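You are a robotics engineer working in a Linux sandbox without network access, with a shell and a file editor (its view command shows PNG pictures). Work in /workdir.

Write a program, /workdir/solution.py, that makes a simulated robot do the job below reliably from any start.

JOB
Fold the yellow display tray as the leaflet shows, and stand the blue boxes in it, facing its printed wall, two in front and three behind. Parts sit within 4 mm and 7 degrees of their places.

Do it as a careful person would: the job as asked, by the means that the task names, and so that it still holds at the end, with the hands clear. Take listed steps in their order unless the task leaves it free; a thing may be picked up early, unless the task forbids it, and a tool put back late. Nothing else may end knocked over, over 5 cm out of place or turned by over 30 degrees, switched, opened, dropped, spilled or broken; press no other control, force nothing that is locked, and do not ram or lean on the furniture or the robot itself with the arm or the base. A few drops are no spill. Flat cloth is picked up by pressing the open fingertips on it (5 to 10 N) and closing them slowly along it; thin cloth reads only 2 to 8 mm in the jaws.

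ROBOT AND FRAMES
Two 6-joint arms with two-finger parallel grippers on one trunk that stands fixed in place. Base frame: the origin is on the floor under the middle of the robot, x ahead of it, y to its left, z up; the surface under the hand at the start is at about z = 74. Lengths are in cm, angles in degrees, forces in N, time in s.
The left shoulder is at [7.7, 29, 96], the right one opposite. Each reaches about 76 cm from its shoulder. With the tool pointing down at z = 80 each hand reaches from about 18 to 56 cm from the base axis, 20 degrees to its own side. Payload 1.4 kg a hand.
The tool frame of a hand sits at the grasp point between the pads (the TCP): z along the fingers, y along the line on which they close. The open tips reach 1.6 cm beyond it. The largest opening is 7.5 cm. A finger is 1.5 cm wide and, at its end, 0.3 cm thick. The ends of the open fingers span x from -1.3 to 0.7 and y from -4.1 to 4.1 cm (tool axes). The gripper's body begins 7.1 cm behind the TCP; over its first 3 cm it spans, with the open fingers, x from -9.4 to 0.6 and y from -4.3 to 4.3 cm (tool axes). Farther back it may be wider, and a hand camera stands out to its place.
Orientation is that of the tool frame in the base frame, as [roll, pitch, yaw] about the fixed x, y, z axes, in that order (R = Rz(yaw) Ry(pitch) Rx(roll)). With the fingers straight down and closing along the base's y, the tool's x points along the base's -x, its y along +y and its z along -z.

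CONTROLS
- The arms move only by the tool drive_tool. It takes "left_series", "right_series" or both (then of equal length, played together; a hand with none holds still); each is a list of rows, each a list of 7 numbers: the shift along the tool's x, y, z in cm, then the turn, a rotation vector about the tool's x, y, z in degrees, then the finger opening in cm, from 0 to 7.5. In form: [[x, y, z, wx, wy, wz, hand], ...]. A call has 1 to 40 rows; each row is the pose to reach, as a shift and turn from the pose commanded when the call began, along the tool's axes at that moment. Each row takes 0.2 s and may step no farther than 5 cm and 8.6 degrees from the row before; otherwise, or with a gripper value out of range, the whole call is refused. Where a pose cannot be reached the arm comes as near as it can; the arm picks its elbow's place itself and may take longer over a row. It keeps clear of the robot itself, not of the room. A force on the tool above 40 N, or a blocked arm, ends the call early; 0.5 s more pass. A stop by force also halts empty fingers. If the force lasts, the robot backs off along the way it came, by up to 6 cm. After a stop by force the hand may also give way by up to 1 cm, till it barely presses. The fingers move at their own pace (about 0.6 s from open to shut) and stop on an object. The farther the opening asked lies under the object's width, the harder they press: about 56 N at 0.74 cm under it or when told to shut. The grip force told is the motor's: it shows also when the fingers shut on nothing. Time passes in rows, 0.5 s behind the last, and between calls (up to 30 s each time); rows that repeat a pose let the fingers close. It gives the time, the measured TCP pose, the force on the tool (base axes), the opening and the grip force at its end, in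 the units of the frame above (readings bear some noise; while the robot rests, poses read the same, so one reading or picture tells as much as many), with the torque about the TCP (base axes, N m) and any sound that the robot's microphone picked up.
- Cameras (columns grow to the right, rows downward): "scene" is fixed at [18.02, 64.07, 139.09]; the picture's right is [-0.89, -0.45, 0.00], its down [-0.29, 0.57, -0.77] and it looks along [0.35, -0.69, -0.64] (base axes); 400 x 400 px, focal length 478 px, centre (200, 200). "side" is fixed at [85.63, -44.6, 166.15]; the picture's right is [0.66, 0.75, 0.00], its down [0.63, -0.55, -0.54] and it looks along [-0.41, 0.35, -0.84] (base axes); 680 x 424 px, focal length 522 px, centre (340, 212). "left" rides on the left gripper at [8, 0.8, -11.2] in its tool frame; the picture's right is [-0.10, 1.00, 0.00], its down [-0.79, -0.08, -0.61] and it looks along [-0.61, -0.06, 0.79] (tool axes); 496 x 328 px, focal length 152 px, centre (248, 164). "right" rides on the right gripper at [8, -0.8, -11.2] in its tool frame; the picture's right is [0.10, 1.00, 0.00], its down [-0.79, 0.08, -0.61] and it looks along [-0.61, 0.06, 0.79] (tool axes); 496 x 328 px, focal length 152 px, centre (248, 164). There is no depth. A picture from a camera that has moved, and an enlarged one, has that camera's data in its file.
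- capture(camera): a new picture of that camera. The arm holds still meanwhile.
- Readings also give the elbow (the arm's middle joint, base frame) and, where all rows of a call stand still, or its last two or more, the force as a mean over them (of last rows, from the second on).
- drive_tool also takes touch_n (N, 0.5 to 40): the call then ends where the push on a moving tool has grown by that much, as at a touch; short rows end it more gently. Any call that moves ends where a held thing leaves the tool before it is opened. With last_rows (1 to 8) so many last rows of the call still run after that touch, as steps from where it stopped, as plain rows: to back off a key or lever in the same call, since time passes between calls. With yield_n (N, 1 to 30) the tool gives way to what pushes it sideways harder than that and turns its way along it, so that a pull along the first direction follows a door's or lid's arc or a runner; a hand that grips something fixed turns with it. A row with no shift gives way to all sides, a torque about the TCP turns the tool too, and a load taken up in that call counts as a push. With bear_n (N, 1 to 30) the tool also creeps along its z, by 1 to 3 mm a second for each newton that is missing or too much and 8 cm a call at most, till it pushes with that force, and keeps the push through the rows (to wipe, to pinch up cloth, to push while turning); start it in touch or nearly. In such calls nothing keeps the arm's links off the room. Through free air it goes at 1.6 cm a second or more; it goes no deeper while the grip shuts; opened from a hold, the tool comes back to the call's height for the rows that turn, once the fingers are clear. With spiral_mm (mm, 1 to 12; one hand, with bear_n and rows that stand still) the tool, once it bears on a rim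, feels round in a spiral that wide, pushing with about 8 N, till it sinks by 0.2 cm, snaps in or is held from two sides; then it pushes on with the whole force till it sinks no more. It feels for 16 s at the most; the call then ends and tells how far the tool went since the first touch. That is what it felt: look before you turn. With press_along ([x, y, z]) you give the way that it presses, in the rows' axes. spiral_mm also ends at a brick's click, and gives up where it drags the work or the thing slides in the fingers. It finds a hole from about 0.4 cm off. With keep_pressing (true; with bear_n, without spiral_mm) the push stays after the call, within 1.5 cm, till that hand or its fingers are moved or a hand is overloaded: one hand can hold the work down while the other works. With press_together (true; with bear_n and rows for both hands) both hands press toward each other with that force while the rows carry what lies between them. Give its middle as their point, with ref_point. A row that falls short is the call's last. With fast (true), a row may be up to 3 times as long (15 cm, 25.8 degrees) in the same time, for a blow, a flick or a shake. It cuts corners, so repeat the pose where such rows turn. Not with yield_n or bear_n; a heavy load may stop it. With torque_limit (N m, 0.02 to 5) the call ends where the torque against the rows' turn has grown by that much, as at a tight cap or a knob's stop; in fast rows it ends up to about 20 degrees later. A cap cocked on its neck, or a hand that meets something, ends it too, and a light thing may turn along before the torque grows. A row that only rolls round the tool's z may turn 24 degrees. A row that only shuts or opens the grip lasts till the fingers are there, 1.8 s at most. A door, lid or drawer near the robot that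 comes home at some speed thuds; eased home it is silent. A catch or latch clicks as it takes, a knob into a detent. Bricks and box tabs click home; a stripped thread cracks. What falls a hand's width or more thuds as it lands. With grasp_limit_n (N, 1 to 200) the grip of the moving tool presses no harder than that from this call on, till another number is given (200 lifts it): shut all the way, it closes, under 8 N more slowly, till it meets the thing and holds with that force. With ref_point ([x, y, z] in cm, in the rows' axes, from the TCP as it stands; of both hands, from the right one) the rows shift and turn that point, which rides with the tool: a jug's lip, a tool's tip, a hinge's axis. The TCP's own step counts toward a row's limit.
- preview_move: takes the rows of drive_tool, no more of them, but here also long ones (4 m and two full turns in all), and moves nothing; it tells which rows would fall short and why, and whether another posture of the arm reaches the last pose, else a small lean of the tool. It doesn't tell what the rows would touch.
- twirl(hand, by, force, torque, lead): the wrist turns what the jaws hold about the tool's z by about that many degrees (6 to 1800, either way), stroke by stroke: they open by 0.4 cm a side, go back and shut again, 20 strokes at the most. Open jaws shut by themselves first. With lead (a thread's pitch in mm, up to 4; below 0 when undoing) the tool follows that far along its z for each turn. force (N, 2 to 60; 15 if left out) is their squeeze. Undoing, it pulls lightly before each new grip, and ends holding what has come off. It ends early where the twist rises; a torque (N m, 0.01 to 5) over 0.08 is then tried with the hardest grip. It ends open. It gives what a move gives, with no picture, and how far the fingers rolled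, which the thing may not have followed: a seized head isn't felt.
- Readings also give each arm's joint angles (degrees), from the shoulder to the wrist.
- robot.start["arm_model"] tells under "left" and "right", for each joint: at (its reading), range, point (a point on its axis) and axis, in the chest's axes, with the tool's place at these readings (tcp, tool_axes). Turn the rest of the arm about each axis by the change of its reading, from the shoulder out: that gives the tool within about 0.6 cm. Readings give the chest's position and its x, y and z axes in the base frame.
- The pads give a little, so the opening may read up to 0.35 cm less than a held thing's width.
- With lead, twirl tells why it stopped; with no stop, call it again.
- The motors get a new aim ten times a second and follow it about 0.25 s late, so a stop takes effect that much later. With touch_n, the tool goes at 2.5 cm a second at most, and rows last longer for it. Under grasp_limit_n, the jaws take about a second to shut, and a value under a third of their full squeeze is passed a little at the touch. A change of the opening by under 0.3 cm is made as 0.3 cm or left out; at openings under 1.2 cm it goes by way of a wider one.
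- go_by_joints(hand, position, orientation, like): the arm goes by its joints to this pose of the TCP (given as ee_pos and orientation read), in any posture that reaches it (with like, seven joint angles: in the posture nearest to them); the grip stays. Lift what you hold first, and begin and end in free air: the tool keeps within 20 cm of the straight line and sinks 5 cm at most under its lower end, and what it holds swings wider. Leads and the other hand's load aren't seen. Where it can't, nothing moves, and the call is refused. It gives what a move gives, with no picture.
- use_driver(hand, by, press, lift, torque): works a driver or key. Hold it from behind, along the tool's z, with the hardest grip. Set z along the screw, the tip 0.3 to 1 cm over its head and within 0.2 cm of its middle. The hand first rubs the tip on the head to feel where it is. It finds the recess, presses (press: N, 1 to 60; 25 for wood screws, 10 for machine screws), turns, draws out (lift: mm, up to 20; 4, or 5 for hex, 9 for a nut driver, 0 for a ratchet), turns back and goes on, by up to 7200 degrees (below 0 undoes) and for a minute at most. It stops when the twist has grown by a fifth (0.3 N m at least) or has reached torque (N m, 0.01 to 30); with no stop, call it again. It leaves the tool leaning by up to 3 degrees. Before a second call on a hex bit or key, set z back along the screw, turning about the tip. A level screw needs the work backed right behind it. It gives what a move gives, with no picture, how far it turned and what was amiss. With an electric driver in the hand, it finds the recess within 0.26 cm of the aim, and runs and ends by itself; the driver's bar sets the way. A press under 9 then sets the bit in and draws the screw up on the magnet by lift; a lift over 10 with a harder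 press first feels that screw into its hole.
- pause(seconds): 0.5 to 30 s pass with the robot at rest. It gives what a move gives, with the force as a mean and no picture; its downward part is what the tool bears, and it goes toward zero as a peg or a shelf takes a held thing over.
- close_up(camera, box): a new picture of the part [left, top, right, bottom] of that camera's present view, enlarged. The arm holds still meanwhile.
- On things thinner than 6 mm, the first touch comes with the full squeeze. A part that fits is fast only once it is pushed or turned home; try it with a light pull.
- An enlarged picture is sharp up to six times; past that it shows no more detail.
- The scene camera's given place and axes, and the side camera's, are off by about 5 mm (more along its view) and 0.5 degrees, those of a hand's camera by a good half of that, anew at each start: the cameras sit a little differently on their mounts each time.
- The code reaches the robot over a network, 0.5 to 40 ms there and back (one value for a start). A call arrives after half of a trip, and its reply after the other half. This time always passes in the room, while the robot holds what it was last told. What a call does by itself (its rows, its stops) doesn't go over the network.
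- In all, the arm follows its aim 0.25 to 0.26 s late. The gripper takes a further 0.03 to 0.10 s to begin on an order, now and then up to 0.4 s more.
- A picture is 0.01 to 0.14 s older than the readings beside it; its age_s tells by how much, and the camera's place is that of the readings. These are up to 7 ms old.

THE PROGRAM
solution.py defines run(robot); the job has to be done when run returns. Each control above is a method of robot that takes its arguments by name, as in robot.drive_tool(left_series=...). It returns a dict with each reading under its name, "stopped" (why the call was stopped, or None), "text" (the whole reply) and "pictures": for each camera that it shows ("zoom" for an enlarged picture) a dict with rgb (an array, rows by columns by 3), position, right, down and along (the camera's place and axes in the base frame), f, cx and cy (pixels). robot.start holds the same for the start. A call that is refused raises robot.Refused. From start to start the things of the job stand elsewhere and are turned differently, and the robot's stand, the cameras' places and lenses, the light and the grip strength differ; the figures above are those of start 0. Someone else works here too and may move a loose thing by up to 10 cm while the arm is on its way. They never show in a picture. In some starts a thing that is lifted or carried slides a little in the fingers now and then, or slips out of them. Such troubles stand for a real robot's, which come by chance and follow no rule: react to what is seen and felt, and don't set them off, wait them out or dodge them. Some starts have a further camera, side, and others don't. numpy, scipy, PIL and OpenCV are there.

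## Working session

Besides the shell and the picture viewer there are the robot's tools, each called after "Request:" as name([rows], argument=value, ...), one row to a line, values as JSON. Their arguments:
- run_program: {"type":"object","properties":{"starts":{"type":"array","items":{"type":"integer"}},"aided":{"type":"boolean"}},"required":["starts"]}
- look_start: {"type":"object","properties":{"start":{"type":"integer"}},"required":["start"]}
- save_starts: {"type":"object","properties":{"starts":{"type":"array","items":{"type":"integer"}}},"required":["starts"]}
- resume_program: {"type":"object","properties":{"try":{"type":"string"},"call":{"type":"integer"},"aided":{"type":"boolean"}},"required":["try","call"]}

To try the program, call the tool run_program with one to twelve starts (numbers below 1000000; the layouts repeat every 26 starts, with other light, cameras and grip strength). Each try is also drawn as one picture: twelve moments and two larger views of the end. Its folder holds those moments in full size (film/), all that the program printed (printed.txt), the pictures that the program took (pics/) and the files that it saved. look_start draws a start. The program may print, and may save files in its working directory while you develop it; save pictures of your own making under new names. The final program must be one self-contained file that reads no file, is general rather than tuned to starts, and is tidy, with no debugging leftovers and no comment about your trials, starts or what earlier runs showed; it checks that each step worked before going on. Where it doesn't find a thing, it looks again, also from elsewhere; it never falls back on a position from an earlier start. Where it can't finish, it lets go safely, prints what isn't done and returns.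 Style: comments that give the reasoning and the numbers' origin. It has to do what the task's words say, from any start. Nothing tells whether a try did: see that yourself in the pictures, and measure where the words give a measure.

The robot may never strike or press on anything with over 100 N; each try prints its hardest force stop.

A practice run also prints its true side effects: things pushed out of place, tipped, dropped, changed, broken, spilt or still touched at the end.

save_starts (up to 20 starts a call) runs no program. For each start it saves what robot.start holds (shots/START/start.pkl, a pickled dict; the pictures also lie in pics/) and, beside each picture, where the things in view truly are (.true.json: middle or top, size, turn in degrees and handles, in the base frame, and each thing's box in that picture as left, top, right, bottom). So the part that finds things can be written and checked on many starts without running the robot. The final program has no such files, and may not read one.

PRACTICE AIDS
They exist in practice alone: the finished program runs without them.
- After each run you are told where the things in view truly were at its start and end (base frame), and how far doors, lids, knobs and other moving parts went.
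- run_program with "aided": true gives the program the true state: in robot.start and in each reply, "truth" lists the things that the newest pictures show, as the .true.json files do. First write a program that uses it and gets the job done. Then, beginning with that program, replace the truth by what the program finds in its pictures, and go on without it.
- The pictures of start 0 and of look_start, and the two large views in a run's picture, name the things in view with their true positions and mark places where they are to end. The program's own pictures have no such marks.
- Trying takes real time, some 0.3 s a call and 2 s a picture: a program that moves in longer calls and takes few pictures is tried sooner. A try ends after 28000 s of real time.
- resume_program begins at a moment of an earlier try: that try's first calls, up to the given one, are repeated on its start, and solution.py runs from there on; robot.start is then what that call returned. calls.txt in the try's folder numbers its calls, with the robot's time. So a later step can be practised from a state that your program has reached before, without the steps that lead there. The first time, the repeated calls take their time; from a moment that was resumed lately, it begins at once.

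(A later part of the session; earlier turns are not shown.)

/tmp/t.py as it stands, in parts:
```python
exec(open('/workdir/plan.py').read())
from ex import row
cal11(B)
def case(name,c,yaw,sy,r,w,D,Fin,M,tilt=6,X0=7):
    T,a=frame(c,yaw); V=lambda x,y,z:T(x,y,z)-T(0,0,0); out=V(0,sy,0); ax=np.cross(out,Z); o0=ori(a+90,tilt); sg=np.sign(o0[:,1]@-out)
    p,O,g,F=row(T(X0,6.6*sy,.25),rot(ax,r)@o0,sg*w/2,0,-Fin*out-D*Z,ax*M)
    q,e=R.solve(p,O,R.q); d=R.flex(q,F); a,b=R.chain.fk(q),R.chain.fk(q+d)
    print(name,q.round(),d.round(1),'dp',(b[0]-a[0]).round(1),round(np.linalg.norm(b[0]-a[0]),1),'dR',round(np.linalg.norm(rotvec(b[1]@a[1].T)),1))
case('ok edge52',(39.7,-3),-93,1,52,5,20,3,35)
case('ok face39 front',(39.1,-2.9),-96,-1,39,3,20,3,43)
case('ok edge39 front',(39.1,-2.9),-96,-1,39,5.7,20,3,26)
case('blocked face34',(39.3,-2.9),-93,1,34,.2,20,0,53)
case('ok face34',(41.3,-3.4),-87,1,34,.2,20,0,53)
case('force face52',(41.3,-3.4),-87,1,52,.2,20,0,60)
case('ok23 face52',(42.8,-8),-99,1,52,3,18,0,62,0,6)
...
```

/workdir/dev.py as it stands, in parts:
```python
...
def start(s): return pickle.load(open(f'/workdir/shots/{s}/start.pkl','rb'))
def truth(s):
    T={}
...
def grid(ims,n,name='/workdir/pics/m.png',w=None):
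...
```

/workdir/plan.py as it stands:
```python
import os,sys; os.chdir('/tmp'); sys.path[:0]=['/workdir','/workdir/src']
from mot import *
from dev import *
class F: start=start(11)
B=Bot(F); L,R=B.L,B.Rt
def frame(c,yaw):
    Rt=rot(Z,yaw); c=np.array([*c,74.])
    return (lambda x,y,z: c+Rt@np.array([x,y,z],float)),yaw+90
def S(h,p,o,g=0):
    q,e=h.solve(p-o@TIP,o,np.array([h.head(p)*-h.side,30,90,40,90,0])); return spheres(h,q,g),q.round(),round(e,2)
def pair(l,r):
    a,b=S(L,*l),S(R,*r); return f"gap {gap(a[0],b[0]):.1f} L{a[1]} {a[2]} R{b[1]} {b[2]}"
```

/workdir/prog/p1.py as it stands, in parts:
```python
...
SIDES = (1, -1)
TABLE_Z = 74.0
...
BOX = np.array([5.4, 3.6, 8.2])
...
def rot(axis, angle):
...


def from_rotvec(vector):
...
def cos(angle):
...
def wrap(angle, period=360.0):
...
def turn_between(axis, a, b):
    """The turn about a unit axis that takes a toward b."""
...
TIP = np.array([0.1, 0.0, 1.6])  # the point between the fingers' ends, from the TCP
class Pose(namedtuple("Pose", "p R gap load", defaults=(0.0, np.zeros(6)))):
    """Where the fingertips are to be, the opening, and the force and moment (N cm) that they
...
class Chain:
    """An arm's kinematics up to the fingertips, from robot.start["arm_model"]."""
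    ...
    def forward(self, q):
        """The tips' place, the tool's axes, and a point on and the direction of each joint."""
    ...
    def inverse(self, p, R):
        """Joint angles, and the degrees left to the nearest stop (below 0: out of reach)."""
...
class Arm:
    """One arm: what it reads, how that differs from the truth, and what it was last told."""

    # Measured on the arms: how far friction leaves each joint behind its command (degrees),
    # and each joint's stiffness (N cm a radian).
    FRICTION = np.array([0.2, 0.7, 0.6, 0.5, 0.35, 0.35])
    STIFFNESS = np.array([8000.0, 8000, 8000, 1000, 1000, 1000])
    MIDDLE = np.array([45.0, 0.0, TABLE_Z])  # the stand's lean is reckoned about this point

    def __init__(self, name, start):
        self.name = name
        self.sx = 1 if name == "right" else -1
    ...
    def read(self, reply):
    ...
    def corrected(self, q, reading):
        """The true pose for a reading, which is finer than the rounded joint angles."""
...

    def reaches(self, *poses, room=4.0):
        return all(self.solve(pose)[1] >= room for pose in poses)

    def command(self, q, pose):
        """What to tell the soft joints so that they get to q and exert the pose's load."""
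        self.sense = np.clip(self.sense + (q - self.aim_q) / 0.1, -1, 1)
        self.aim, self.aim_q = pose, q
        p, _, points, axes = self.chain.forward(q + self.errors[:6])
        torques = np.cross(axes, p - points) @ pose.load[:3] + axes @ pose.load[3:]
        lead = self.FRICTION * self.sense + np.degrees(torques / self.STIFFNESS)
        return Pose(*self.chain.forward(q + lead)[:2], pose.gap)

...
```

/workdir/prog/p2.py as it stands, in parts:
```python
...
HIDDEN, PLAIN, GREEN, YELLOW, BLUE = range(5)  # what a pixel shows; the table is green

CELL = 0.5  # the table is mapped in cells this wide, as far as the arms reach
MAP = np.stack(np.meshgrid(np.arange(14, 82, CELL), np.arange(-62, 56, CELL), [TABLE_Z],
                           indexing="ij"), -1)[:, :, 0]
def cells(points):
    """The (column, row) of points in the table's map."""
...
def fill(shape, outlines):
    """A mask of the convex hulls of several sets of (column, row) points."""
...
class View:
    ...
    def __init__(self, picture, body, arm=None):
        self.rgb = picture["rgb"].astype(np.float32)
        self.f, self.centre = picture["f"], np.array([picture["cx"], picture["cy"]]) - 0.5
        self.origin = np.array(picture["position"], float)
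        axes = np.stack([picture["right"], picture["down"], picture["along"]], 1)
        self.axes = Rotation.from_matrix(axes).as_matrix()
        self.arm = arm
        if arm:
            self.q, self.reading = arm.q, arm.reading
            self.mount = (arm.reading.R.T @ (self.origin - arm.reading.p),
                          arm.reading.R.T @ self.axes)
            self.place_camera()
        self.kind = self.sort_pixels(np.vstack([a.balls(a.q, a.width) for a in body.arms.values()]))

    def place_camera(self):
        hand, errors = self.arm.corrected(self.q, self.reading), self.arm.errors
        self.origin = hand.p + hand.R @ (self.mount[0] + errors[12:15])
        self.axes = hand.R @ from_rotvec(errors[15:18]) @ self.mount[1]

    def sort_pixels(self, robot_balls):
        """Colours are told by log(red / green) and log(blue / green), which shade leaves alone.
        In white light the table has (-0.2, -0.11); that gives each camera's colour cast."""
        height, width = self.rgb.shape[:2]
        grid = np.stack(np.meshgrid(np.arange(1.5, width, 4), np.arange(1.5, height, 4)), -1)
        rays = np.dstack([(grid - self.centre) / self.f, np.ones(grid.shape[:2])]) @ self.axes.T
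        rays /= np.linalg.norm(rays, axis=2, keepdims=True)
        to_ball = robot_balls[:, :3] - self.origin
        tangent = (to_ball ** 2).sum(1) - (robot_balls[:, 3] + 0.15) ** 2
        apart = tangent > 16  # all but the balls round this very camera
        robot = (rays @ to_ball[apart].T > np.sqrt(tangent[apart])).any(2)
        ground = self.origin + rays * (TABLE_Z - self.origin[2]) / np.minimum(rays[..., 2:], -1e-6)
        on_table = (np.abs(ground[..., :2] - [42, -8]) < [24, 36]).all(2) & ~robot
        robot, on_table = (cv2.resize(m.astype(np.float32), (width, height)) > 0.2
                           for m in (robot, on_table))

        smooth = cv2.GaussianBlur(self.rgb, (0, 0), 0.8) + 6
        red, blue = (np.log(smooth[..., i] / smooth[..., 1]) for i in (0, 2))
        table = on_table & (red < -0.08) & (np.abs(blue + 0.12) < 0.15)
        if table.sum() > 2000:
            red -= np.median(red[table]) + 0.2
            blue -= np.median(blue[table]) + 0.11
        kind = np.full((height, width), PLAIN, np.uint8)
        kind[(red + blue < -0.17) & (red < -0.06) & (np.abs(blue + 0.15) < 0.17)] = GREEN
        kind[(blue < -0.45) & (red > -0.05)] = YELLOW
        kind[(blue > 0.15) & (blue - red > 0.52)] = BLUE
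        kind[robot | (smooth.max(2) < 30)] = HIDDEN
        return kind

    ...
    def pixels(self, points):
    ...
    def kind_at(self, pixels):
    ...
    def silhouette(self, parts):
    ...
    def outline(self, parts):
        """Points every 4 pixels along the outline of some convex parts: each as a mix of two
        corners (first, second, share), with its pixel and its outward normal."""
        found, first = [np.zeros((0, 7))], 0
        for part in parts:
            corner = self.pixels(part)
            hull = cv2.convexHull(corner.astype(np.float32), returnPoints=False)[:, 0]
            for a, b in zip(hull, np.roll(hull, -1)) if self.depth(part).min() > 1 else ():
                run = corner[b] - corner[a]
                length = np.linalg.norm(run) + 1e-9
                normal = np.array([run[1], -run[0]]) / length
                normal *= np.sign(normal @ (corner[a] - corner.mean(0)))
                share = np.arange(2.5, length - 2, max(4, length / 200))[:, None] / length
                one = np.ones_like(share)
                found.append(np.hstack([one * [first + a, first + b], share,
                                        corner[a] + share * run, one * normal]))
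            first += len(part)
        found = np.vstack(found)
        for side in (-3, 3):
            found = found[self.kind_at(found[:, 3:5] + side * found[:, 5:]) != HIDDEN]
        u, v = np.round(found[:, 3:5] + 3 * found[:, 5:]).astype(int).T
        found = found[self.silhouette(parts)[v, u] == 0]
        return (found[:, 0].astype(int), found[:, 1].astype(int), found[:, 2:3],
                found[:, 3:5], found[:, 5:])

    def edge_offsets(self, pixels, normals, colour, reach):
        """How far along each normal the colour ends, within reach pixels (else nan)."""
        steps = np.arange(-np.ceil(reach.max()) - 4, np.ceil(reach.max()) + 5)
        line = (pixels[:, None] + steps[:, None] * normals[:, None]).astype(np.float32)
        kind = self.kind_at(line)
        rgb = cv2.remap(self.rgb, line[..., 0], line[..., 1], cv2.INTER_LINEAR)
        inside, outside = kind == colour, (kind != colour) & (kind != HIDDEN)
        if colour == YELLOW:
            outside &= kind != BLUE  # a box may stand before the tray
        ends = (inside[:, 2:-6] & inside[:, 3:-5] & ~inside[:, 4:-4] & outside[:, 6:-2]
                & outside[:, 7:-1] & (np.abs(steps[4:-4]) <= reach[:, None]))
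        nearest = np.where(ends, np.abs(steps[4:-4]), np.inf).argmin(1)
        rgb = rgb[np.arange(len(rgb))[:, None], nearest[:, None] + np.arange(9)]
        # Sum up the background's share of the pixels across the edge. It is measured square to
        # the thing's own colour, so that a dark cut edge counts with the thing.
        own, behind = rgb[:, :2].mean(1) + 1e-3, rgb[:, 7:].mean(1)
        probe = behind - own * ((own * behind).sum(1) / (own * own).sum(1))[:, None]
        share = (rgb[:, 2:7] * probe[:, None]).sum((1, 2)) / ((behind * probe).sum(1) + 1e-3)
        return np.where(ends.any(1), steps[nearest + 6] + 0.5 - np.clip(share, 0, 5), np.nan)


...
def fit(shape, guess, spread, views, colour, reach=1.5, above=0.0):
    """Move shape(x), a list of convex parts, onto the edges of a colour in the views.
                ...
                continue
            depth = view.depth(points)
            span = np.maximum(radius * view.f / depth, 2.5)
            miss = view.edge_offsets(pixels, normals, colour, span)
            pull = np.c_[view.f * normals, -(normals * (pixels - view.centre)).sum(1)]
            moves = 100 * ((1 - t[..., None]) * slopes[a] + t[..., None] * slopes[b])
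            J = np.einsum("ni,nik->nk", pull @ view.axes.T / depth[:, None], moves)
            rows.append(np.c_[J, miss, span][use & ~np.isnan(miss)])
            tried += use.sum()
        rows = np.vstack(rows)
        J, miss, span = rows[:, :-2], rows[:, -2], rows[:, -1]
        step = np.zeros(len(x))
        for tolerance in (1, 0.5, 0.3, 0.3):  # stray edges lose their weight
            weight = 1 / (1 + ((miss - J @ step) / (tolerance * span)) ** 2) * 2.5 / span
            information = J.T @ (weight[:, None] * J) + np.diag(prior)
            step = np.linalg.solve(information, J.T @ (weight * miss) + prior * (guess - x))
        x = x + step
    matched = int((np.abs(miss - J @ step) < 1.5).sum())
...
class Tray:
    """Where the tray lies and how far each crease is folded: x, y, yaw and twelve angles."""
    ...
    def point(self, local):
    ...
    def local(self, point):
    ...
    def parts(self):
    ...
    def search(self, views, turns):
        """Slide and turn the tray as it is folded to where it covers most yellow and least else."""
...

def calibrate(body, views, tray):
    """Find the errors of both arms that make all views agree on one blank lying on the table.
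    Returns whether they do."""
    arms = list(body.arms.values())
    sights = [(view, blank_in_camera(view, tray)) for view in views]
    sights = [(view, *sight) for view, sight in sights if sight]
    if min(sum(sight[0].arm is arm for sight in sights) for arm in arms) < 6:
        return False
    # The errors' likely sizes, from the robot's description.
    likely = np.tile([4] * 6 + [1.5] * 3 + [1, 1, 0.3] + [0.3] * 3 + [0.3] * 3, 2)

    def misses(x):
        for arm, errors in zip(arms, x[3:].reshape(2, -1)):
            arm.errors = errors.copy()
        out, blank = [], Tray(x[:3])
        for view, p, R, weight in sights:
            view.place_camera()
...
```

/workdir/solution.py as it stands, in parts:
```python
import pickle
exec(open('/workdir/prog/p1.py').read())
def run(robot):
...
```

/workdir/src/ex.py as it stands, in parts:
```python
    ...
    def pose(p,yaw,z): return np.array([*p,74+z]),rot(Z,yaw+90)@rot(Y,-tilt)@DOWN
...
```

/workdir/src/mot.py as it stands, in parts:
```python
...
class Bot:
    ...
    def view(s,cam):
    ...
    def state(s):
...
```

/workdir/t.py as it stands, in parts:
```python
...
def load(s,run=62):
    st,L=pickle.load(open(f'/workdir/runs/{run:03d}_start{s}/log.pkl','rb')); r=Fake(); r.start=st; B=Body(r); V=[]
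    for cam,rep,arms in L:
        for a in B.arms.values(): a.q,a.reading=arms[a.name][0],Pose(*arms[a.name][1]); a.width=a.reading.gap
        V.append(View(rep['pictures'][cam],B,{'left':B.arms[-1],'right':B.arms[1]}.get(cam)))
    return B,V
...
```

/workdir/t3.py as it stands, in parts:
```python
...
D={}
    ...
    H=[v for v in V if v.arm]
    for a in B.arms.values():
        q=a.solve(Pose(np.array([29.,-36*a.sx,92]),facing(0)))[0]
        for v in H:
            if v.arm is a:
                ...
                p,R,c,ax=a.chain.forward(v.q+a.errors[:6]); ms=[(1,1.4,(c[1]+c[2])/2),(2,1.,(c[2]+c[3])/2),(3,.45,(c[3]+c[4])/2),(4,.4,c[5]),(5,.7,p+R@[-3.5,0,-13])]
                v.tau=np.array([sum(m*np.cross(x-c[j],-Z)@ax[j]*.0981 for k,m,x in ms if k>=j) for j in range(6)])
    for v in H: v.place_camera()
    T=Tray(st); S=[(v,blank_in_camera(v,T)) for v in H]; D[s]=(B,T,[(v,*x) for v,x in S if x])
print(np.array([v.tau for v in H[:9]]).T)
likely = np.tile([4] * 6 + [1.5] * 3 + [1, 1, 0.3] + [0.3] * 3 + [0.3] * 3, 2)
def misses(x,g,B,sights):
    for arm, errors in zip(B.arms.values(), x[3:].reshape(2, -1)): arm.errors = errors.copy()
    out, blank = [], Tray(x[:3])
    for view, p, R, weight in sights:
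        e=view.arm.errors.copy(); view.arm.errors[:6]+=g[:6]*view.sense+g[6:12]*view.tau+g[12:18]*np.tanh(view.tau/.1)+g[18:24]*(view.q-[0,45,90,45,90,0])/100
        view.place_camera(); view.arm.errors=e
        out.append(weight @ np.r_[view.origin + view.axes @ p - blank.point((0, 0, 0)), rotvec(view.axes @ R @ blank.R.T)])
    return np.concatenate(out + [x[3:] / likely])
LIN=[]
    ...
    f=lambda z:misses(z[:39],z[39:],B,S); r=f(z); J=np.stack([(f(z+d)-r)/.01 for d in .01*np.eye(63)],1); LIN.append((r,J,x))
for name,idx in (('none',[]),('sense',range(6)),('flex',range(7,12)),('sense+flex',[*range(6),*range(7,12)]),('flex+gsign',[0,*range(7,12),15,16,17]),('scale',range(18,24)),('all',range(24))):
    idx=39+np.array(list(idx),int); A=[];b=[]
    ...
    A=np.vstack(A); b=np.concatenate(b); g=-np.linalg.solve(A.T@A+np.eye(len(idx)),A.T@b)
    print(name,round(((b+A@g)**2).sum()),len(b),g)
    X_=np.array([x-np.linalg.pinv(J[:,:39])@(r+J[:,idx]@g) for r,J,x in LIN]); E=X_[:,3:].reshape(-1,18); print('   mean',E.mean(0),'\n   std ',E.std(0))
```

```bash
cd /workdir; python3 - <<'E'
s=open('t3.py').read()
s=s.replace("+g[18:24]*(view.q-[0,45,90,45,90,0])/100","+g[18]*np.clip(view.tau/.15-view.sense,-1,1)")
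s=s.replace("view.place_camera(); view.arm.errors=e","view.place_camera(); view.arm.errors=e; view.origin=view.origin+g[20:24]@view.links; p=p*(1+g[19]/100)")
s=s.replace("                v.tau=","                v.links=np.array([u/np.linalg.norm(u) for u in (c[2]-c[1],c[3]-c[2],c[4]-c[3],np.cross(ax[1],Z))])\n                v.tau=")
a=s.index("(('none'"); b=s.index(":\n    idx=39")
s=s[:a]+"(('play',[18]),('play+flex',[18,7,8,9,10]),('play+flex+scale',[18,7,8,9,10,19]),('links',[18,7,8,9,10,19,20,21,22,23]))"+s[b:]
open('t3.py','w').write(s)
E
python3 t3.py | tail -12
```

```text
play 325 858 [0.14]
   mean [ 0.06  0.17  0.29  0.32 -0.07 -0.84  0.   -0.    0.24 -0.02 -0.85 -0.    0.08  0.03 -0.06 -0.03 -0.07 -0.01] 
   std  [0.85 0.44 0.34 1.98 1.53 2.59 0.29 0.28 0.3  0.26 0.35 0.01 0.26 0.26 0.29 0.18 0.13 0.06]
play+flex 281 858 [ 0.11  0.07 -0.21  0.6   0.39]
   mean [ 0.07 -0.77  1.17  0.66 -0.02 -0.86  0.   -0.    0.09 -0.01 -0.86 -0.    0.08  0.03  0.06 -0.02 -0.01 -0.01] 
   std  [0.86 0.43 0.35 1.99 1.54 2.59 0.24 0.27 0.3  0.22 0.35 0.01 0.25 0.26 0.29 0.16 0.12 0.07]
play+flex+scale 281 858 [ 0.11  0.07 -0.2   0.59  0.4  -0.03]
   mean [ 0.07 -0.8   1.17  0.65 -0.02 -0.86  0.   -0.    0.08 -0.01 -0.86 -0.    0.07  0.03  0.06 -0.02 -0.01 -0.01] 
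   std  [0.86 0.43 0.35 1.99 1.54 2.59 0.24 0.27 0.3  0.22 0.35 0.01 0.25 0.26 0.29 0.16 0.12 0.07]
links 273 858 [ 0.11  0.03 -0.18  0.41  0.43 -0.71 -0.19 -0.2  -0.27 -0.17]
   mean [ 0.09  0.4   0.3   0.62 -0.01 -0.85  0.   -0.   -0.02 -0.02 -0.86 -0.   -0.01  0.03  0.03 -0.02 -0.01 -0.01] 
   std  [0.85 0.44 0.36 1.98 1.54 2.59 0.25 0.34 0.3  0.21 0.34 0.01 0.25 0.27 0.29 0.16 0.12 0.07]
```

```bash
cd /workdir; python3 - <<'E'
s=open('t3.py').read()
s=s.replace("sum(m*np.cross(x-c[j],-Z)@ax[j]*.0981 for k,m,x in ms if k>=j)","np.cross(p+R@[-3.5,0,-15]-c[j],-Z)@ax[j]/10")
s=s.replace("print(np.array([v.tau for v in H[:9]]).T)",'''
def tip_pixel(views):
    u, v = np.round(views[0].pixels(views[0].origin - views[0].axes @ views[0].mount[1].T @ views[0].mount[0])).astype(int)
    patch = np.percentile([view.rgb[v - 18:v + 10, u - 14:u + 15, 0] for view in views], 80, axis=0)
    bright, dark = np.median(patch), patch[-4:].min()
    finger = np.clip(2 * (bright - patch) / (bright - dark) - 0.5, 0, 1)
    widths = finger.sum(1)
    row = np.flatnonzero(widths < 2.5)[-1]
    columns = finger[row:row + 5].sum(0)
    return np.array([u - 14 + columns @ np.arange(29) / columns.sum(), v - 18 + row + (2.5 - widths[row]) / (widths[row + 1] - widths[row])])
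for B,T,S in D.values():
    for a in B.arms.values(): a.v=[x[0] for x in S if x[0].arm is a]; a.tip=tip_pixel(a.v); print(a.tip,end=' ')
print()
''')
s=s.replace("    return np.concatenate(out + [x[3:] / likely])","""    for a in B.arms.values():
        v=a.v[0]; v.place_camera(); h=a.corrected(v.q,v.reading); out.append((v.pixels(h.p+h.R@[.6+g[12],g[13]*a.sx,0])-a.tip)/.4)
    return np.concatenate(out + [x[3:] / likely])""").replace("+g[12:18]*np.tanh(view.tau/.1)","")
a=s.index("(('play'"); b=s.index(":\n    idx=39")
s=s[:a]+"(('sense',[0,1,3,4,12,13]),('sense+flex',[0,1,3,4,7,8,9,10,12,13]),('sense+wflex',[0,1,3,4,7,9,10,12]))"+s[b:]
s+="    print('   tip res',np.concatenate([(r+J[:,idx]@g-J[:,:39]@np.linalg.pinv(J[:,:39])@(r+J[:,idx]@g))[-40:-36]*.4 for r,J,x in LIN]))\n"
open('t4.py','w').write(s.replace("len(b),g)","len(b),g.round(3).tolist())"))
E
python3 t4.py
```

```text
[247.6  144.63] [245.2  144.83] [246.69 145.35] [252.22 142.55] [246.5  143.75] [249.37 145.46] [244.33 147.38] [246.63 142.21] [246.7 143.8] [245.98 147.84] [242.78 144.89] [251.86 145.79] 
sense 350 882 [-0.205, -0.01, -0.069, -0.127, -0.322, 0.008]
   mean [ 0.07  0.62 -0.2   0.84 -0.07 -0.89  0.    0.    0.05 -0.01 -0.86 -0.    0.08  0.02 -0.18 -0.02 -0.19 -0.02] 
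   std  [0.87 0.37 0.3  1.84 1.53 2.58 0.28 0.31 0.29 0.26 0.39 0.01 0.24 0.23 0.31 0.19 0.14 0.17]
   tip res [ 0.07 -0.4  -0.49 -0.03  0.56  0.52 -0.1  -0.43 -0.23  0.38  0.09 -0.24 -0.3   0.03  0.04  0.08 -0.52 -0.23 -0.08  0.07  0.14  0.51  0.25 -0.18]
sense+flex 273 882 [-0.165, -0.03, -0.035, -0.083, 0.225, -0.045, 0.616, 0.853, -0.197, 0.007]
   mean [ 0.1  -0.39  0.07  0.78  0.03 -0.89  0.    0.    0.19 -0.   -0.91 -0.    0.09  0.03 -0.04 -0.01 -0.07 -0.03] 
   std  [0.89 0.38 0.31 1.87 1.54 2.57 0.22 0.3  0.29 0.2  0.39 0.01 0.24 0.24 0.31 0.17 0.13 0.17]
   tip res [ 0.08 -0.35 -0.53 -0.07  0.57  0.5  -0.07 -0.39 -0.22  0.34  0.1  -0.19 -0.34 -0.    0.02  0.06 -0.52 -0.26 -0.14  0.17  0.1   0.47  0.27 -0.2 ]
sense+wflex 274 882 [-0.165, -0.032, -0.035, -0.083, 0.219, 0.563, 0.85, -0.197]
   mean [ 0.1  -0.35 -0.02  0.74  0.03 -0.87  0.    0.    0.21  0.   -0.91 -0.    0.09  0.03 -0.04 -0.01 -0.07 -0.03] 
   std  [0.9  0.38 0.31 1.87 1.54 2.57 0.22 0.3  0.29 0.2  0.39 0.01 0.24 0.23 0.31 0.17 0.13 0.18]
   tip res [ 0.05 -0.35 -0.5  -0.08  0.54  0.49 -0.05 -0.39 -0.25  0.34  0.13 -0.19 -0.37 -0.    0.05  0.05 -0.55 -0.26 -0.11  0.16  0.07  0.47  0.3  -0.2 ]
```

```bash
cd /workdir; python3 - <<'E'
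s=open('prog/p1.py').read()
a=s.index("    # Measured on the arms: how far friction"); b=s.index("    def reaches(")
s=s[:a]+'''    # Measured on the arms, joint by joint: how far friction leaves the reading behind the
    # command, and play the link behind the reading (degrees); the sag under the hand's weight
    # that the reading misses (degrees a cm of lever); and the stiffness (N cm a radian).
    FRICTION = np.array([0.2, 0.7, 0.6, 0.5, 0.35, 0.35])
    PLAY = np.array([0.165, 0.03, 0, 0.035, 0.083, 0])
    SAG = np.array([0, 0.022, 0, 0.056, 0.085, 0])
    STIFFNESS = np.array([8000.0, 8000, 8000, 1000, 1000, 1000])
    MIDDLE = np.array([45.0, 0.0, TABLE_Z])  # the stand's lean is reckoned about this point

    def __init__(self, name, start):
        self.name = name
        self.sx = 1 if name == "right" else -1
        self.chain = Chain(start["arm_model"][name], np.array(start["chest position"]))
        # Joint offsets (6), the stand's shift and lean (3 + 3), the camera's on its mount (3 + 3).
        self.errors = np.zeros(18)
        self.sense = np.zeros(6)  # the way that each joint last moved
        self.read(start)
        self.restart(float(np.clip(self.width, 0, 7.5)))

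    def read(self, reply):
        R = Rotation.from_euler("xyz", reply[self.name + "_orientation"], degrees=True).as_matrix()
        self.width = reply[self.name + "_grip_width"]
        self.reading = Pose(np.array(reply[self.name + "_ee_pos"]) + R @ TIP, R, self.width)
        q = np.array(reply[self.name + "_joint angles"])[Chain.JOINTS]
        self.rounding = self.reading.p - self.chain.forward(q)[0]
        self.q = q - self.PLAY * self.sense

    def restart(self, gap):
        """After any stop the robot takes the measured pose as the commanded one."""
        self.sent = self.reading._replace(gap=gap)
        self.aim = self.now._replace(gap=gap)
        self.aim_q = self.q

    def sag(self, q):
        p, R, points, axes = self.chain.forward(q)
        weight_at = p + R @ [-3.5, 0, -15]
        return self.SAG * (np.cross(Z, weight_at - points) * axes).sum(1)

    def pose_at(self, q, rounding=0.0):
        """Where the fingertips truly are at these joint readings."""
        q = q + self.errors[:6]
        p, R = self.chain.forward(q + self.sag(q))[:2]
        lean = from_rotvec(self.errors[9:12])
        return Pose(self.MIDDLE + lean @ (p - self.MIDDLE) + self.errors[6:9] + rounding, lean @ R)

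    @property
    def now(self):
        return self.pose_at(self.q, self.rounding)._replace(gap=self.width)

    def solve(self, pose):
        """The joint readings for a true pose, and their room as Chain.inverse gives it."""
        back = from_rotvec(self.errors[9:12]).T
        p = self.MIDDLE + back @ (pose.p - self.errors[6:9] - self.MIDDLE)
        q, room = self.chain.inverse(p, back @ pose.R)
        q = q - self.sag(q) - self.errors[:6]
        limits = self.chain.limits
        return q, min(room, (q - limits[:, 0]).min(), (limits[:, 1] - q).min())

'''+s[b:]
s=s.replace("lead = self.FRICTION * self.sense","lead = (self.FRICTION + self.PLAY) * self.sense")
open('prog/p1.py','w').write(s)
s=open('prog/p2.py').read()
s=s.replace("self.q, self.reading = arm.q, arm.reading","self.q, self.rounding = arm.q, arm.rounding")
s=s.replace('''        hand, errors = self.arm.corrected(self.q, self.reading), self.arm.errors
        self.origin = hand.p + hand.R @ (self.mount[0] + errors[12:15])
        self.axes = hand.R @''','''        self.hand, errors = self.arm.pose_at(self.q, self.rounding), self.arm.errors
        self.origin = self.hand.p + self.hand.R @ (self.mount[0] + errors[12:15])
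        self.axes = self.hand.R @''')
s=s.replace('''def calibrate(body, views, tray):
    """Find the errors of both arms that make all views agree on one blank lying on the table.
    Returns whether they do."""''','''def tip_pixel(views):
    """Where one hand's camera shows the shut fingers' end: the top of the wedge that stays dark
    while the background changes."""
    u, v = np.round(views[0].pixels(views[0].hand.p)).astype(int) - [14, 18]
    patch = np.percentile([view.rgb[v:v + 28, u:u + 29, 0] for view in views], 80, axis=0)
    bright, dark = np.median(patch), patch[-4:].min()
    finger = np.clip(2 * (bright - patch) / (bright - dark) - 0.5, 0, 1)
    widths = np.minimum.accumulate(finger.sum(1)[::-1])[::-1]
    row = np.interp(2.5, widths, np.arange(28))  # half of the 5 pixels that the end is wide
    columns = finger[int(row):int(row) + 5].sum(0) + 1e-6
    return np.array([u + columns @ np.arange(29) / columns.sum(), v + row])


def calibrate(body, views, tray):
    """Find the errors of both arms that make all views agree on one blank lying on the table,
    and put the fingertips where their cameras see them. Returns whether the views agree."""''')
s=s.replace('''    # The errors' likely''','''    own_views = [[sight[0] for sight in sights if sight[0].arm is arm] for arm in arms]
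    tips = [(own[0], tip_pixel(own)) for own in own_views]
    # The errors' likely''')
s=s.replace('''        return np.concatenate(out + [x[3:] / likely])''','''        for view, pixel in tips:  # the edge that shows lies 0.4 cm toward the camera
            out.append((view.pixels(view.hand.p + 0.4 * view.hand.R[:, 0]) - pixel) / 0.5)
        return np.concatenate(out + [x[3:] / likely])''')
s+='''# ---------------------------------------------------------------- the boxes

class Box:
    """A box's middle and axes: x along its printed faces, z toward its top."""

    CORNERS = np.array(list(itertools.product(SIDES, repeat=3))) * BOX / 2
    POSTURES = (np.eye(3), rot(X, 90), rot(Y, 90))  # standing, on a face, on a narrow side

    def __init__(self, middle, R):
        self.middle, self.R = np.array(middle, float), R

    @classmethod
    def resting(cls, spot, yaw, posture=POSTURES[0], floor=0.0):
        return cls([*spot[:2], TABLE_Z + floor + np.abs(posture[2]) @ BOX / 2],
                   rot(Z, yaw) @ posture)

    @property
    def yaw(self):
        return turn_between(Z, X, self.R[:, 0])

    @property
    def standing(self):
        return self.R[2, 2] > cos(12)

    def corners(self):
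        return self.middle + self.CORNERS @ self.R.T

    def moved(self, x):
        return Box(self.middle + x[:3], from_rotvec(x[3:]) @ self.R)

    def distance(self, points):
        outside = np.abs((points - self.middle) @ self.R) - BOX / 2
        return np.linalg.norm(np.maximum(outside, 0), axis=-1)

    def measured(self, views, reach=1.2, above=0.0, lean=0.05):
        """This box moved onto its edges in the views, or None where they don't show it."""
        found = fit(lambda x: [self.moved(x).corners()], np.zeros(6),
                    [2, 2, lean / 10, lean, lean, 20], views, BLUE, reach, above)
        sure = np.sqrt(np.diag(found.covariance))[:2].max() < 0.25
        return self.moved(found.x) if sure and found.matched >= 12 and found.share > 0.5 else None

    def face(self, view, points):
        """The whiteness of points given in the box's frame, nan where the robot hides them."""
        pixels = view.pixels(self.middle + points @ self.R.T).astype(np.float32)
        red = cv2.remap(view.rgb[..., 0], pixels[..., 0], pixels[..., 1], cv2.INTER_CUBIC)
        return np.where(view.kind_at(pixels) == HIDDEN, np.nan, red)


def find_boxes(views, where, known, count):
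    """Up to count boxes on the cells of the map named by where, other than the known ones.
    Each view votes on the space over the table; a box's volume is blue from all sides."""
    worth = np.array([0, -0.2, -1.5, -1, 1], np.float32)  # by the pixel's kind; print is plain
    heights = np.array([0.9, 2.7, 4.5, 6.2, 7.6])
    space = MAP + heights[:, None, None, None] * Z
    votes = sum(worth[view.kind_at(view.pixels(space))] for view in views)
    for box in known:
        votes[box.distance(space) < 0.3] = -len(views)
    found, where = [], where.copy()
    for _ in range(count + 4):
        offers = []
        for posture in Box.POSTURES:
            layer = votes[heights < np.abs(posture[2]) @ BOX].mean(0)
            best = (0.25,)
            for yaw in range(-180, 0, 10):
                foot = Box.resting((0, 0), yaw, posture).corners()[:, 1::-1] / CELL + 11
                stamp = fill((23, 23), [foot]).astype(np.float32)
                score = cv2.filter2D(layer, -1, stamp / stamp.sum()) * where
                at = np.unravel_index(score.argmax(), score.shape)
                best = max(best, (score[at], *MAP[at][:2], yaw))
            if len(best) > 1:
                offers.append((best[0], Box.resting(best[1:3], best[3], posture)))
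        if not offers or len(found) == count:
            break
        offers = [box for _, box in sorted(offers, key=lambda offer: -offer[0])]
        box = next(filter(None, (box.measured(views) for box in offers)), None)
        if box:
            found.append(box)
            votes[box.distance(space) < 0.3] = -len(views)
        else:
            where &= np.linalg.norm((MAP - offers[0].middle)[..., :2], axis=-1) > 3
    return found


'''
open('prog/p2.py','w').write(s)
s=open('t.py').read()
s=s.replace("""        for a in B.arms.values(): a.q,a.reading=arms[a.name][0],Pose(*arms[a.name][1]); a.width=a.reading.gap
""","""        for a in B.arms.values():
            q=arms[a.name][0]; a.sense=np.clip(a.sense+(q-a.q)*2,-1,1); a.reading=Pose(*arms[a.name][1]); a.width=a.reading.gap; a.rounding=a.reading.p-a.chain.forward(q)[0]; a.q=q-a.PLAY*a.sense
""")
open('t.py','w').write(s)
E
cat > t1.py <<'E'
from t import *
ims=[]
for s in (0,1,2,4,7,9):
    B,V=load(s); t1=time.time()
    T=Tray([48,0,-90]); T.search([v for v in V if not v.arm][:1],np.arange(-90,90,3))
    H=[v for v in V if v.arm]; ok=calibrate(B,H,T)
    tr=[t for t in truth(s) if t['name']=='yellow display tray'][0]
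    F=[fit(lambda x:Tray(x).parts(),T.state[:3],[2,2,5],[v],YELLOW) for v in H]
    print(s,ok,T.state[:3],tr['centre'],tr['yaw'],round(time.time()-t1,1),'rms',np.sqrt(np.mean([(f.x-T.state[:3])**2 for f in F],0)))
    pickle.dump(([a.errors for a in B.arms.values()],T.state),open(f'runs/062_start{s}/cal.pkl','wb'))
    e=[np.array(t['centre']) for n in('right inner','left inner') for t in truth(s) if n in t['name']]
    TT=Tray([*tr['centre'][:2],turn_between(Z,X,e[0]-e[1]) if len(e)==2 else tr['yaw']]); t1=time.time()
    bs=find_boxes(H,np.ones(MAP.shape[:2],bool),[],6); o=[]
    for b in bs:
        p=TT.point(T.local(b.middle)); t=min([t for t in truth(s) if 'box' in t['name']],key=lambda t:np.linalg.norm(p-t['centre'])); dy=b.yaw-T.yaw+TT.yaw-t['yaw']
        o.append(np.r_[(p-t['centre'])[:2],wrap(dy,180)])
        if abs(wrap(dy))>90: b.R=rot(Z,180)@b.R
        G=np.stack(np.meshgrid(np.arange(-2.7,2.7,.03),np.arange(1.8,-1.8,-.03),[4.1]),-1)[:,:,0]
        vs=[v for v in H if not np.isnan(b.face(v,G)).any()]; v=min(vs,key=lambda v:np.linalg.norm(v.origin-b.middle)); b2=b.measured([v]) or b
        ims.append(np.dstack([np.nan_to_num(b2.face(v,G)).clip(0,255).astype(np.uint8)]*3))
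    print('  ',round(time.time()-t1,1),*o)
grid(ims,10)
E
python3 t1.py
```

```text
0 True [ 49.83  -2.84 -57.58] [50.9, -3.4, 74.1] -59.0 3.0 rms [0.03 0.06 0.1 ]
   2.0 [-0.26  0.16  1.37] [ 0.12  0.07 -0.77] [-0.35  0.2  10.2 ] [ 0.08  0.07 -2.79] [-0.44  1.44 88.65] [-0.16 -0.08  2.27]
1 True [  46.22    3.77 -101.35] [47.0, 3.7, 74.1] -101.0 3.2 rms [0.03 0.04 0.06]
   1.9 [-0.01 -0.03 -0.4 ] [-0.04  0.01  0.34] [-0.13  0.09 11.48] [-0.08 -0.09 -0.41] [0.05 0.02 1.07] [-0.06 -0.07  0.54]
2 True [  45.81    6.26 -108.59] [47.4, 6.4, 74.1] -108.0 3.0 rms [0.04 0.04 0.07]
   2.3 [0.23 0.09 1.45] [0.2  0.17 2.  ] [ 0.21 -0.03  1.05] [-0.32  0.12 -1.69] [-0.16 -0.05  1.02]
4 True [ 49.59   5.91 -73.04] [50.0, 5.4, 74.1] -74.0 3.3 rms [0.03 0.04 0.11]
   2.7 [-0.04  0.12  0.12] [-0.01 -0.04 -0.01] [-0.17  0.05 -0.23]
7 True [  47.04    9.6  -113.77] [46.9, 9.2, 74.1] -114.0 3.1 rms [0.03 0.04 0.09]
   2.7 [-0.07 -0.02  1.39] [-0.03 -0.05 -0.93]
9 True [ 49.88   5.4  -79.29] [49.8, 5.2, 74.1] -80.0 3.4 rms [0.03 0.04 0.09]
   2.5 [-0.1  -0.02  2.04] [-0.07  0.02  2.04] [-0.08 -0.04  0.41] [ 0.   -0.04 -1.11]
```

View /workdir/pics/m.png

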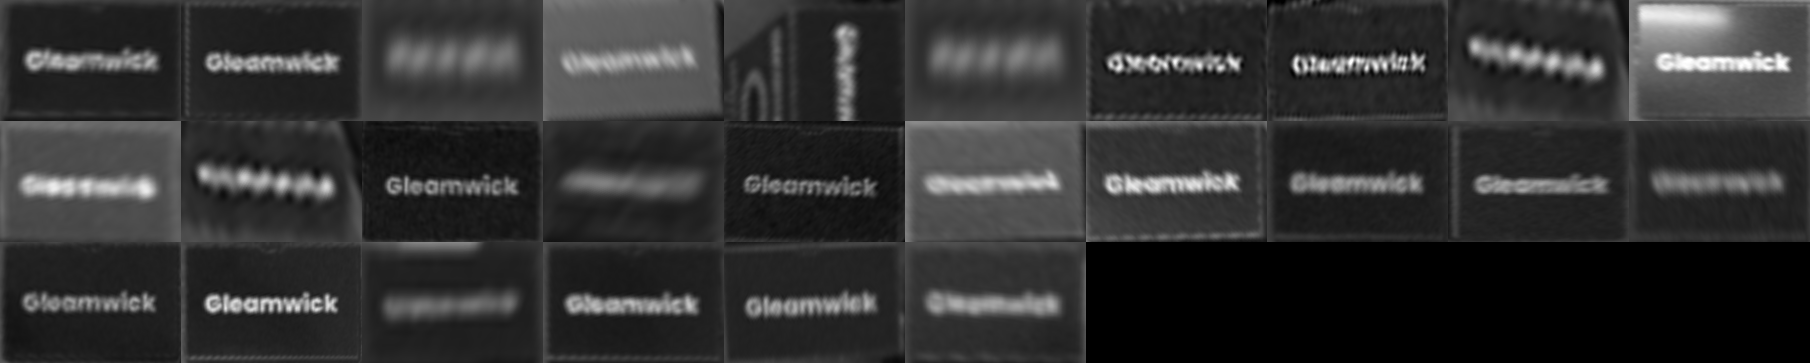

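```bash
cd /workdir; python3 - <<'E'
s=open('prog/p2.py').read()
s=s.replace('''        inside, outside = kind == colour, (kind != colour) & (kind != HIDDEN)
        if colour == YELLOW:
            outside &= kind != BLUE  # a box may stand before the tray
        ends = (inside[:, 2:-6] & inside[:, 3:-5] & ~inside[:, 4:-4] & outside[:, 6:-2]
                & outside[:, 7:-1] & (np.abs(steps[4:-4]) <= reach[:, None]))
''','''        ends = False
        for within, beyond in EDGES[colour]:
            inside, outside = np.isin(kind, within), np.isin(kind, beyond)
            ends |= (inside[:, 2:-6] & inside[:, 3:-5] & ~inside[:, 4:-4] & outside[:, 6:-2]
                     & outside[:, 7:-1] & (np.abs(steps[4:-4]) <= reach[:, None]))
''')
s=s.replace('''
CELL = 0.5''','''# What lies within and beyond a thing's edge. Bar codes and glare make parts of a box plain.
EDGES = {YELLOW: [([YELLOW], [GREEN, PLAIN])],
         BLUE: [([BLUE], [PLAIN]), ([BLUE, PLAIN], [GREEN, YELLOW])]}

CELL = 0.5''')
s=s.replace('''        for side in (-3, 3):
            found = found[self.kind_at(found[:, 3:5] + side * found[:, 5:]) != HIDDEN]
''','''        for side, spoilt in ((-3, [HIDDEN]), (3, [HIDDEN])):
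            found = found[~np.isin(self.kind_at(found[:, 3:5] + side * found[:, 5:]), spoilt)]
''') if 0 else s
s=s.replace("            tried += use.sum()\n","            by_box = np.isnan(miss) & (view.kind_at(pixels + 3 * normals) == BLUE)\n            tried += (use & ~by_box).sum()  # where a box is in the way, no edge can be asked for\n")
s=s.replace("(blue - red > 0.52)","(blue - red > 0.47)")
s=s.replace('''        found = fit(lambda x: [self.moved(x).corners()]''','''        def blue_pixels(view):
            return (view.kind[view.silhouette([self.corners()]) > 0] == BLUE).sum()

        views = sorted(views, key=blue_pixels)[-4:]
        found = fit(lambda x: [self.moved(x).corners()]''')
s=s.replace('''        box = next(filter(None, (box.measured(views) for box in offers)), None)
        if box:''','''        box = next(filter(None, (box.measured(views) for box in offers)), None)
        if box and all(other.distance(box.middle) > 1.2 for other in known + found):''')
s=s.replace('''

def find_boxes''','''
    def name_is_upright(self, view):
        """Whether the name on the top reads from the box's -y side; None if it can't be told.
        Its tall letters stand at both ends, so the line through its ink curves up there."""
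        x, y = np.meshgrid(np.arange(-2.3, 2.3, 0.04), np.arange(-0.8, 0.8, 0.04))
        ink = self.face(view, np.dstack([x, y, np.full_like(x, BOX[2] / 2)]))
        if np.isnan(ink).any():
            return None
        ink -= np.percentile(ink, 30, axis=0)
        ink = np.maximum(ink - 0.15 * ink.max(), 0)
        line = np.polyfit(x.ravel(), y.ravel(), 2, w=np.sqrt(ink.ravel()) + 1e-6)
        height = np.sqrt(np.average((y - np.polyval(line, x)) ** 2, weights=ink + 1e-9))
        self.dbg = line[0], height, ink.max()
        return line[0] > 0 if abs(line[0]) > 0.006 and height < 0.22 else None


def find_boxes''')
open('prog/p2.py','w').write(s)
s=open('t1.py').read()
s=s.replace("        ims.append","        b2.name_is_upright(v); o[-1]=np.r_[o[-1],np.array(getattr(b2,'dbg',[0,0])[:2])*[100,1]]\n        ims.append")
open('t1.py','w').write(s)
E
python3 t1.py
```

```text
0 True [ 49.83  -2.85 -57.58] [50.9, -3.4, 74.1] -59.0 3.1 rms [0.03 0.06 0.1 ]
   1.7 [-0.2  -0.28 56.19  2.29  0.42] [-0.25  0.15  1.66  0.98  0.14] [ 0.09  0.04 -1.03  0.72  0.14] [ 0.13  0.08 -1.64  0.83  0.13] [-0.38  1.58 86.1   4.47  0.47] [ 6.25 -4.48 32.37  4.27  0.4 ]
1 True [  46.22    3.78 -101.34] [47.0, 3.7, 74.1] -101.0 3.6 rms [0.03 0.04 0.06]
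   1.8 [-0.62 -0.29 57.5  31.89  0.22] [ 0.05 -0.04 -1.86 -0.11  0.12] [-0.   -0.03  0.23  0.66  0.12] [-0.07 -0.08 -0.47  2.46  0.14] [ 0.01  0.01 -0.01  0.53  0.14]
2 True [  45.81    6.26 -108.59] [47.4, 6.4, 74.1] -108.0 3.0 rms [0.04 0.04 0.07]
   1.8 [0.23 0.06 0.87 0.48 0.13] [0.19 0.18 1.34 2.03 0.18] [ 0.23 -0.04  0.51  1.24  0.13] [-0.29  0.12 -1.7   1.08  0.13] [-0.21  0.1  -0.31  1.11  0.13] [ 3.96  4.45 59.17  3.21  0.46]
4 True [ 49.59   5.91 -73.04] [50.0, 5.4, 74.1] -74.0 3.2 rms [0.03 0.04 0.11]
   1.8 [ -0.45  -0.03  67.25 -43.29   0.32] [-0.04  0.14 -0.23  0.5   0.14] [ 0.06 -0.06  0.92  1.14  0.13]
7 True [  47.02    9.62 -113.74] [46.9, 9.2, 74.1] -114.0 3.2 rms [0.03 0.04 0.09]
   1.8 [-0.33 -0.19 56.59 18.67  0.32] [-0.05 -0.03  1.11  0.72  0.13] [ 1.15  1.78 24.85  9.47  0.36] [-0.02 -0.04 -1.01  0.76  0.13] [ 0.01 -0.01 -0.92  0.25  0.14]
9 True [ 49.87   5.42 -79.27] [49.8, 5.2, 74.1] -80.0 3.2 rms [0.03 0.04 0.09]
   1.8 [-0.11 -0.01  2.23  0.79  0.17] [-0.08  0.02  1.32  1.01  0.13] [-0.01  0.01  0.82  1.01  0.14] [ 0.12  0.02 -2.06 -1.81  0.21] [ 0.    0.   -1.97  1.19  0.15]
```

```bash
cd /workdir; cat >> t.py <<'E'
def loadcal(s):
    B,V=load(s); E,st=pickle.load(open(f'runs/062_start{s}/cal.pkl','rb'))
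    for a,e in zip(B.arms.values(),E): a.errors=e
    H=[v for v in V if v.arm]
    for v in H: v.place_camera()
    return B,H,Tray(st)
E
cat > t2.py <<'E'
from t import *
ims=[]
for s in (0,1,4,7):
    B,H,T=loadcal(s)
    worth = np.array([0, -0.2, -1.5, -1, 1], np.float32); space = MAP + np.array([0.9, 2.7, 4.5, 6.2, 7.6])[:, None, None, None] * Z
    votes = sum(worth[view.kind_at(view.pixels(space))] for view in H).mean(0)
    im=cv2.resize(np.dstack([np.clip(128+votes*9,0,255).astype(np.uint8)]*3),None,fx=4,fy=4,interpolation=0)
    for b in find_boxes(H,np.ones(MAP.shape[:2],bool),[],6): cv2.polylines(im,[cv2.convexHull(((cells(b.corners())+.5)*4).astype(np.int32))],True,(255,0,0) if b.standing else (0,255,0))
    ims.append(im[100:500,120:900])
grid(ims,2)
E
python3 t2.py
```

```text
(no output)
```

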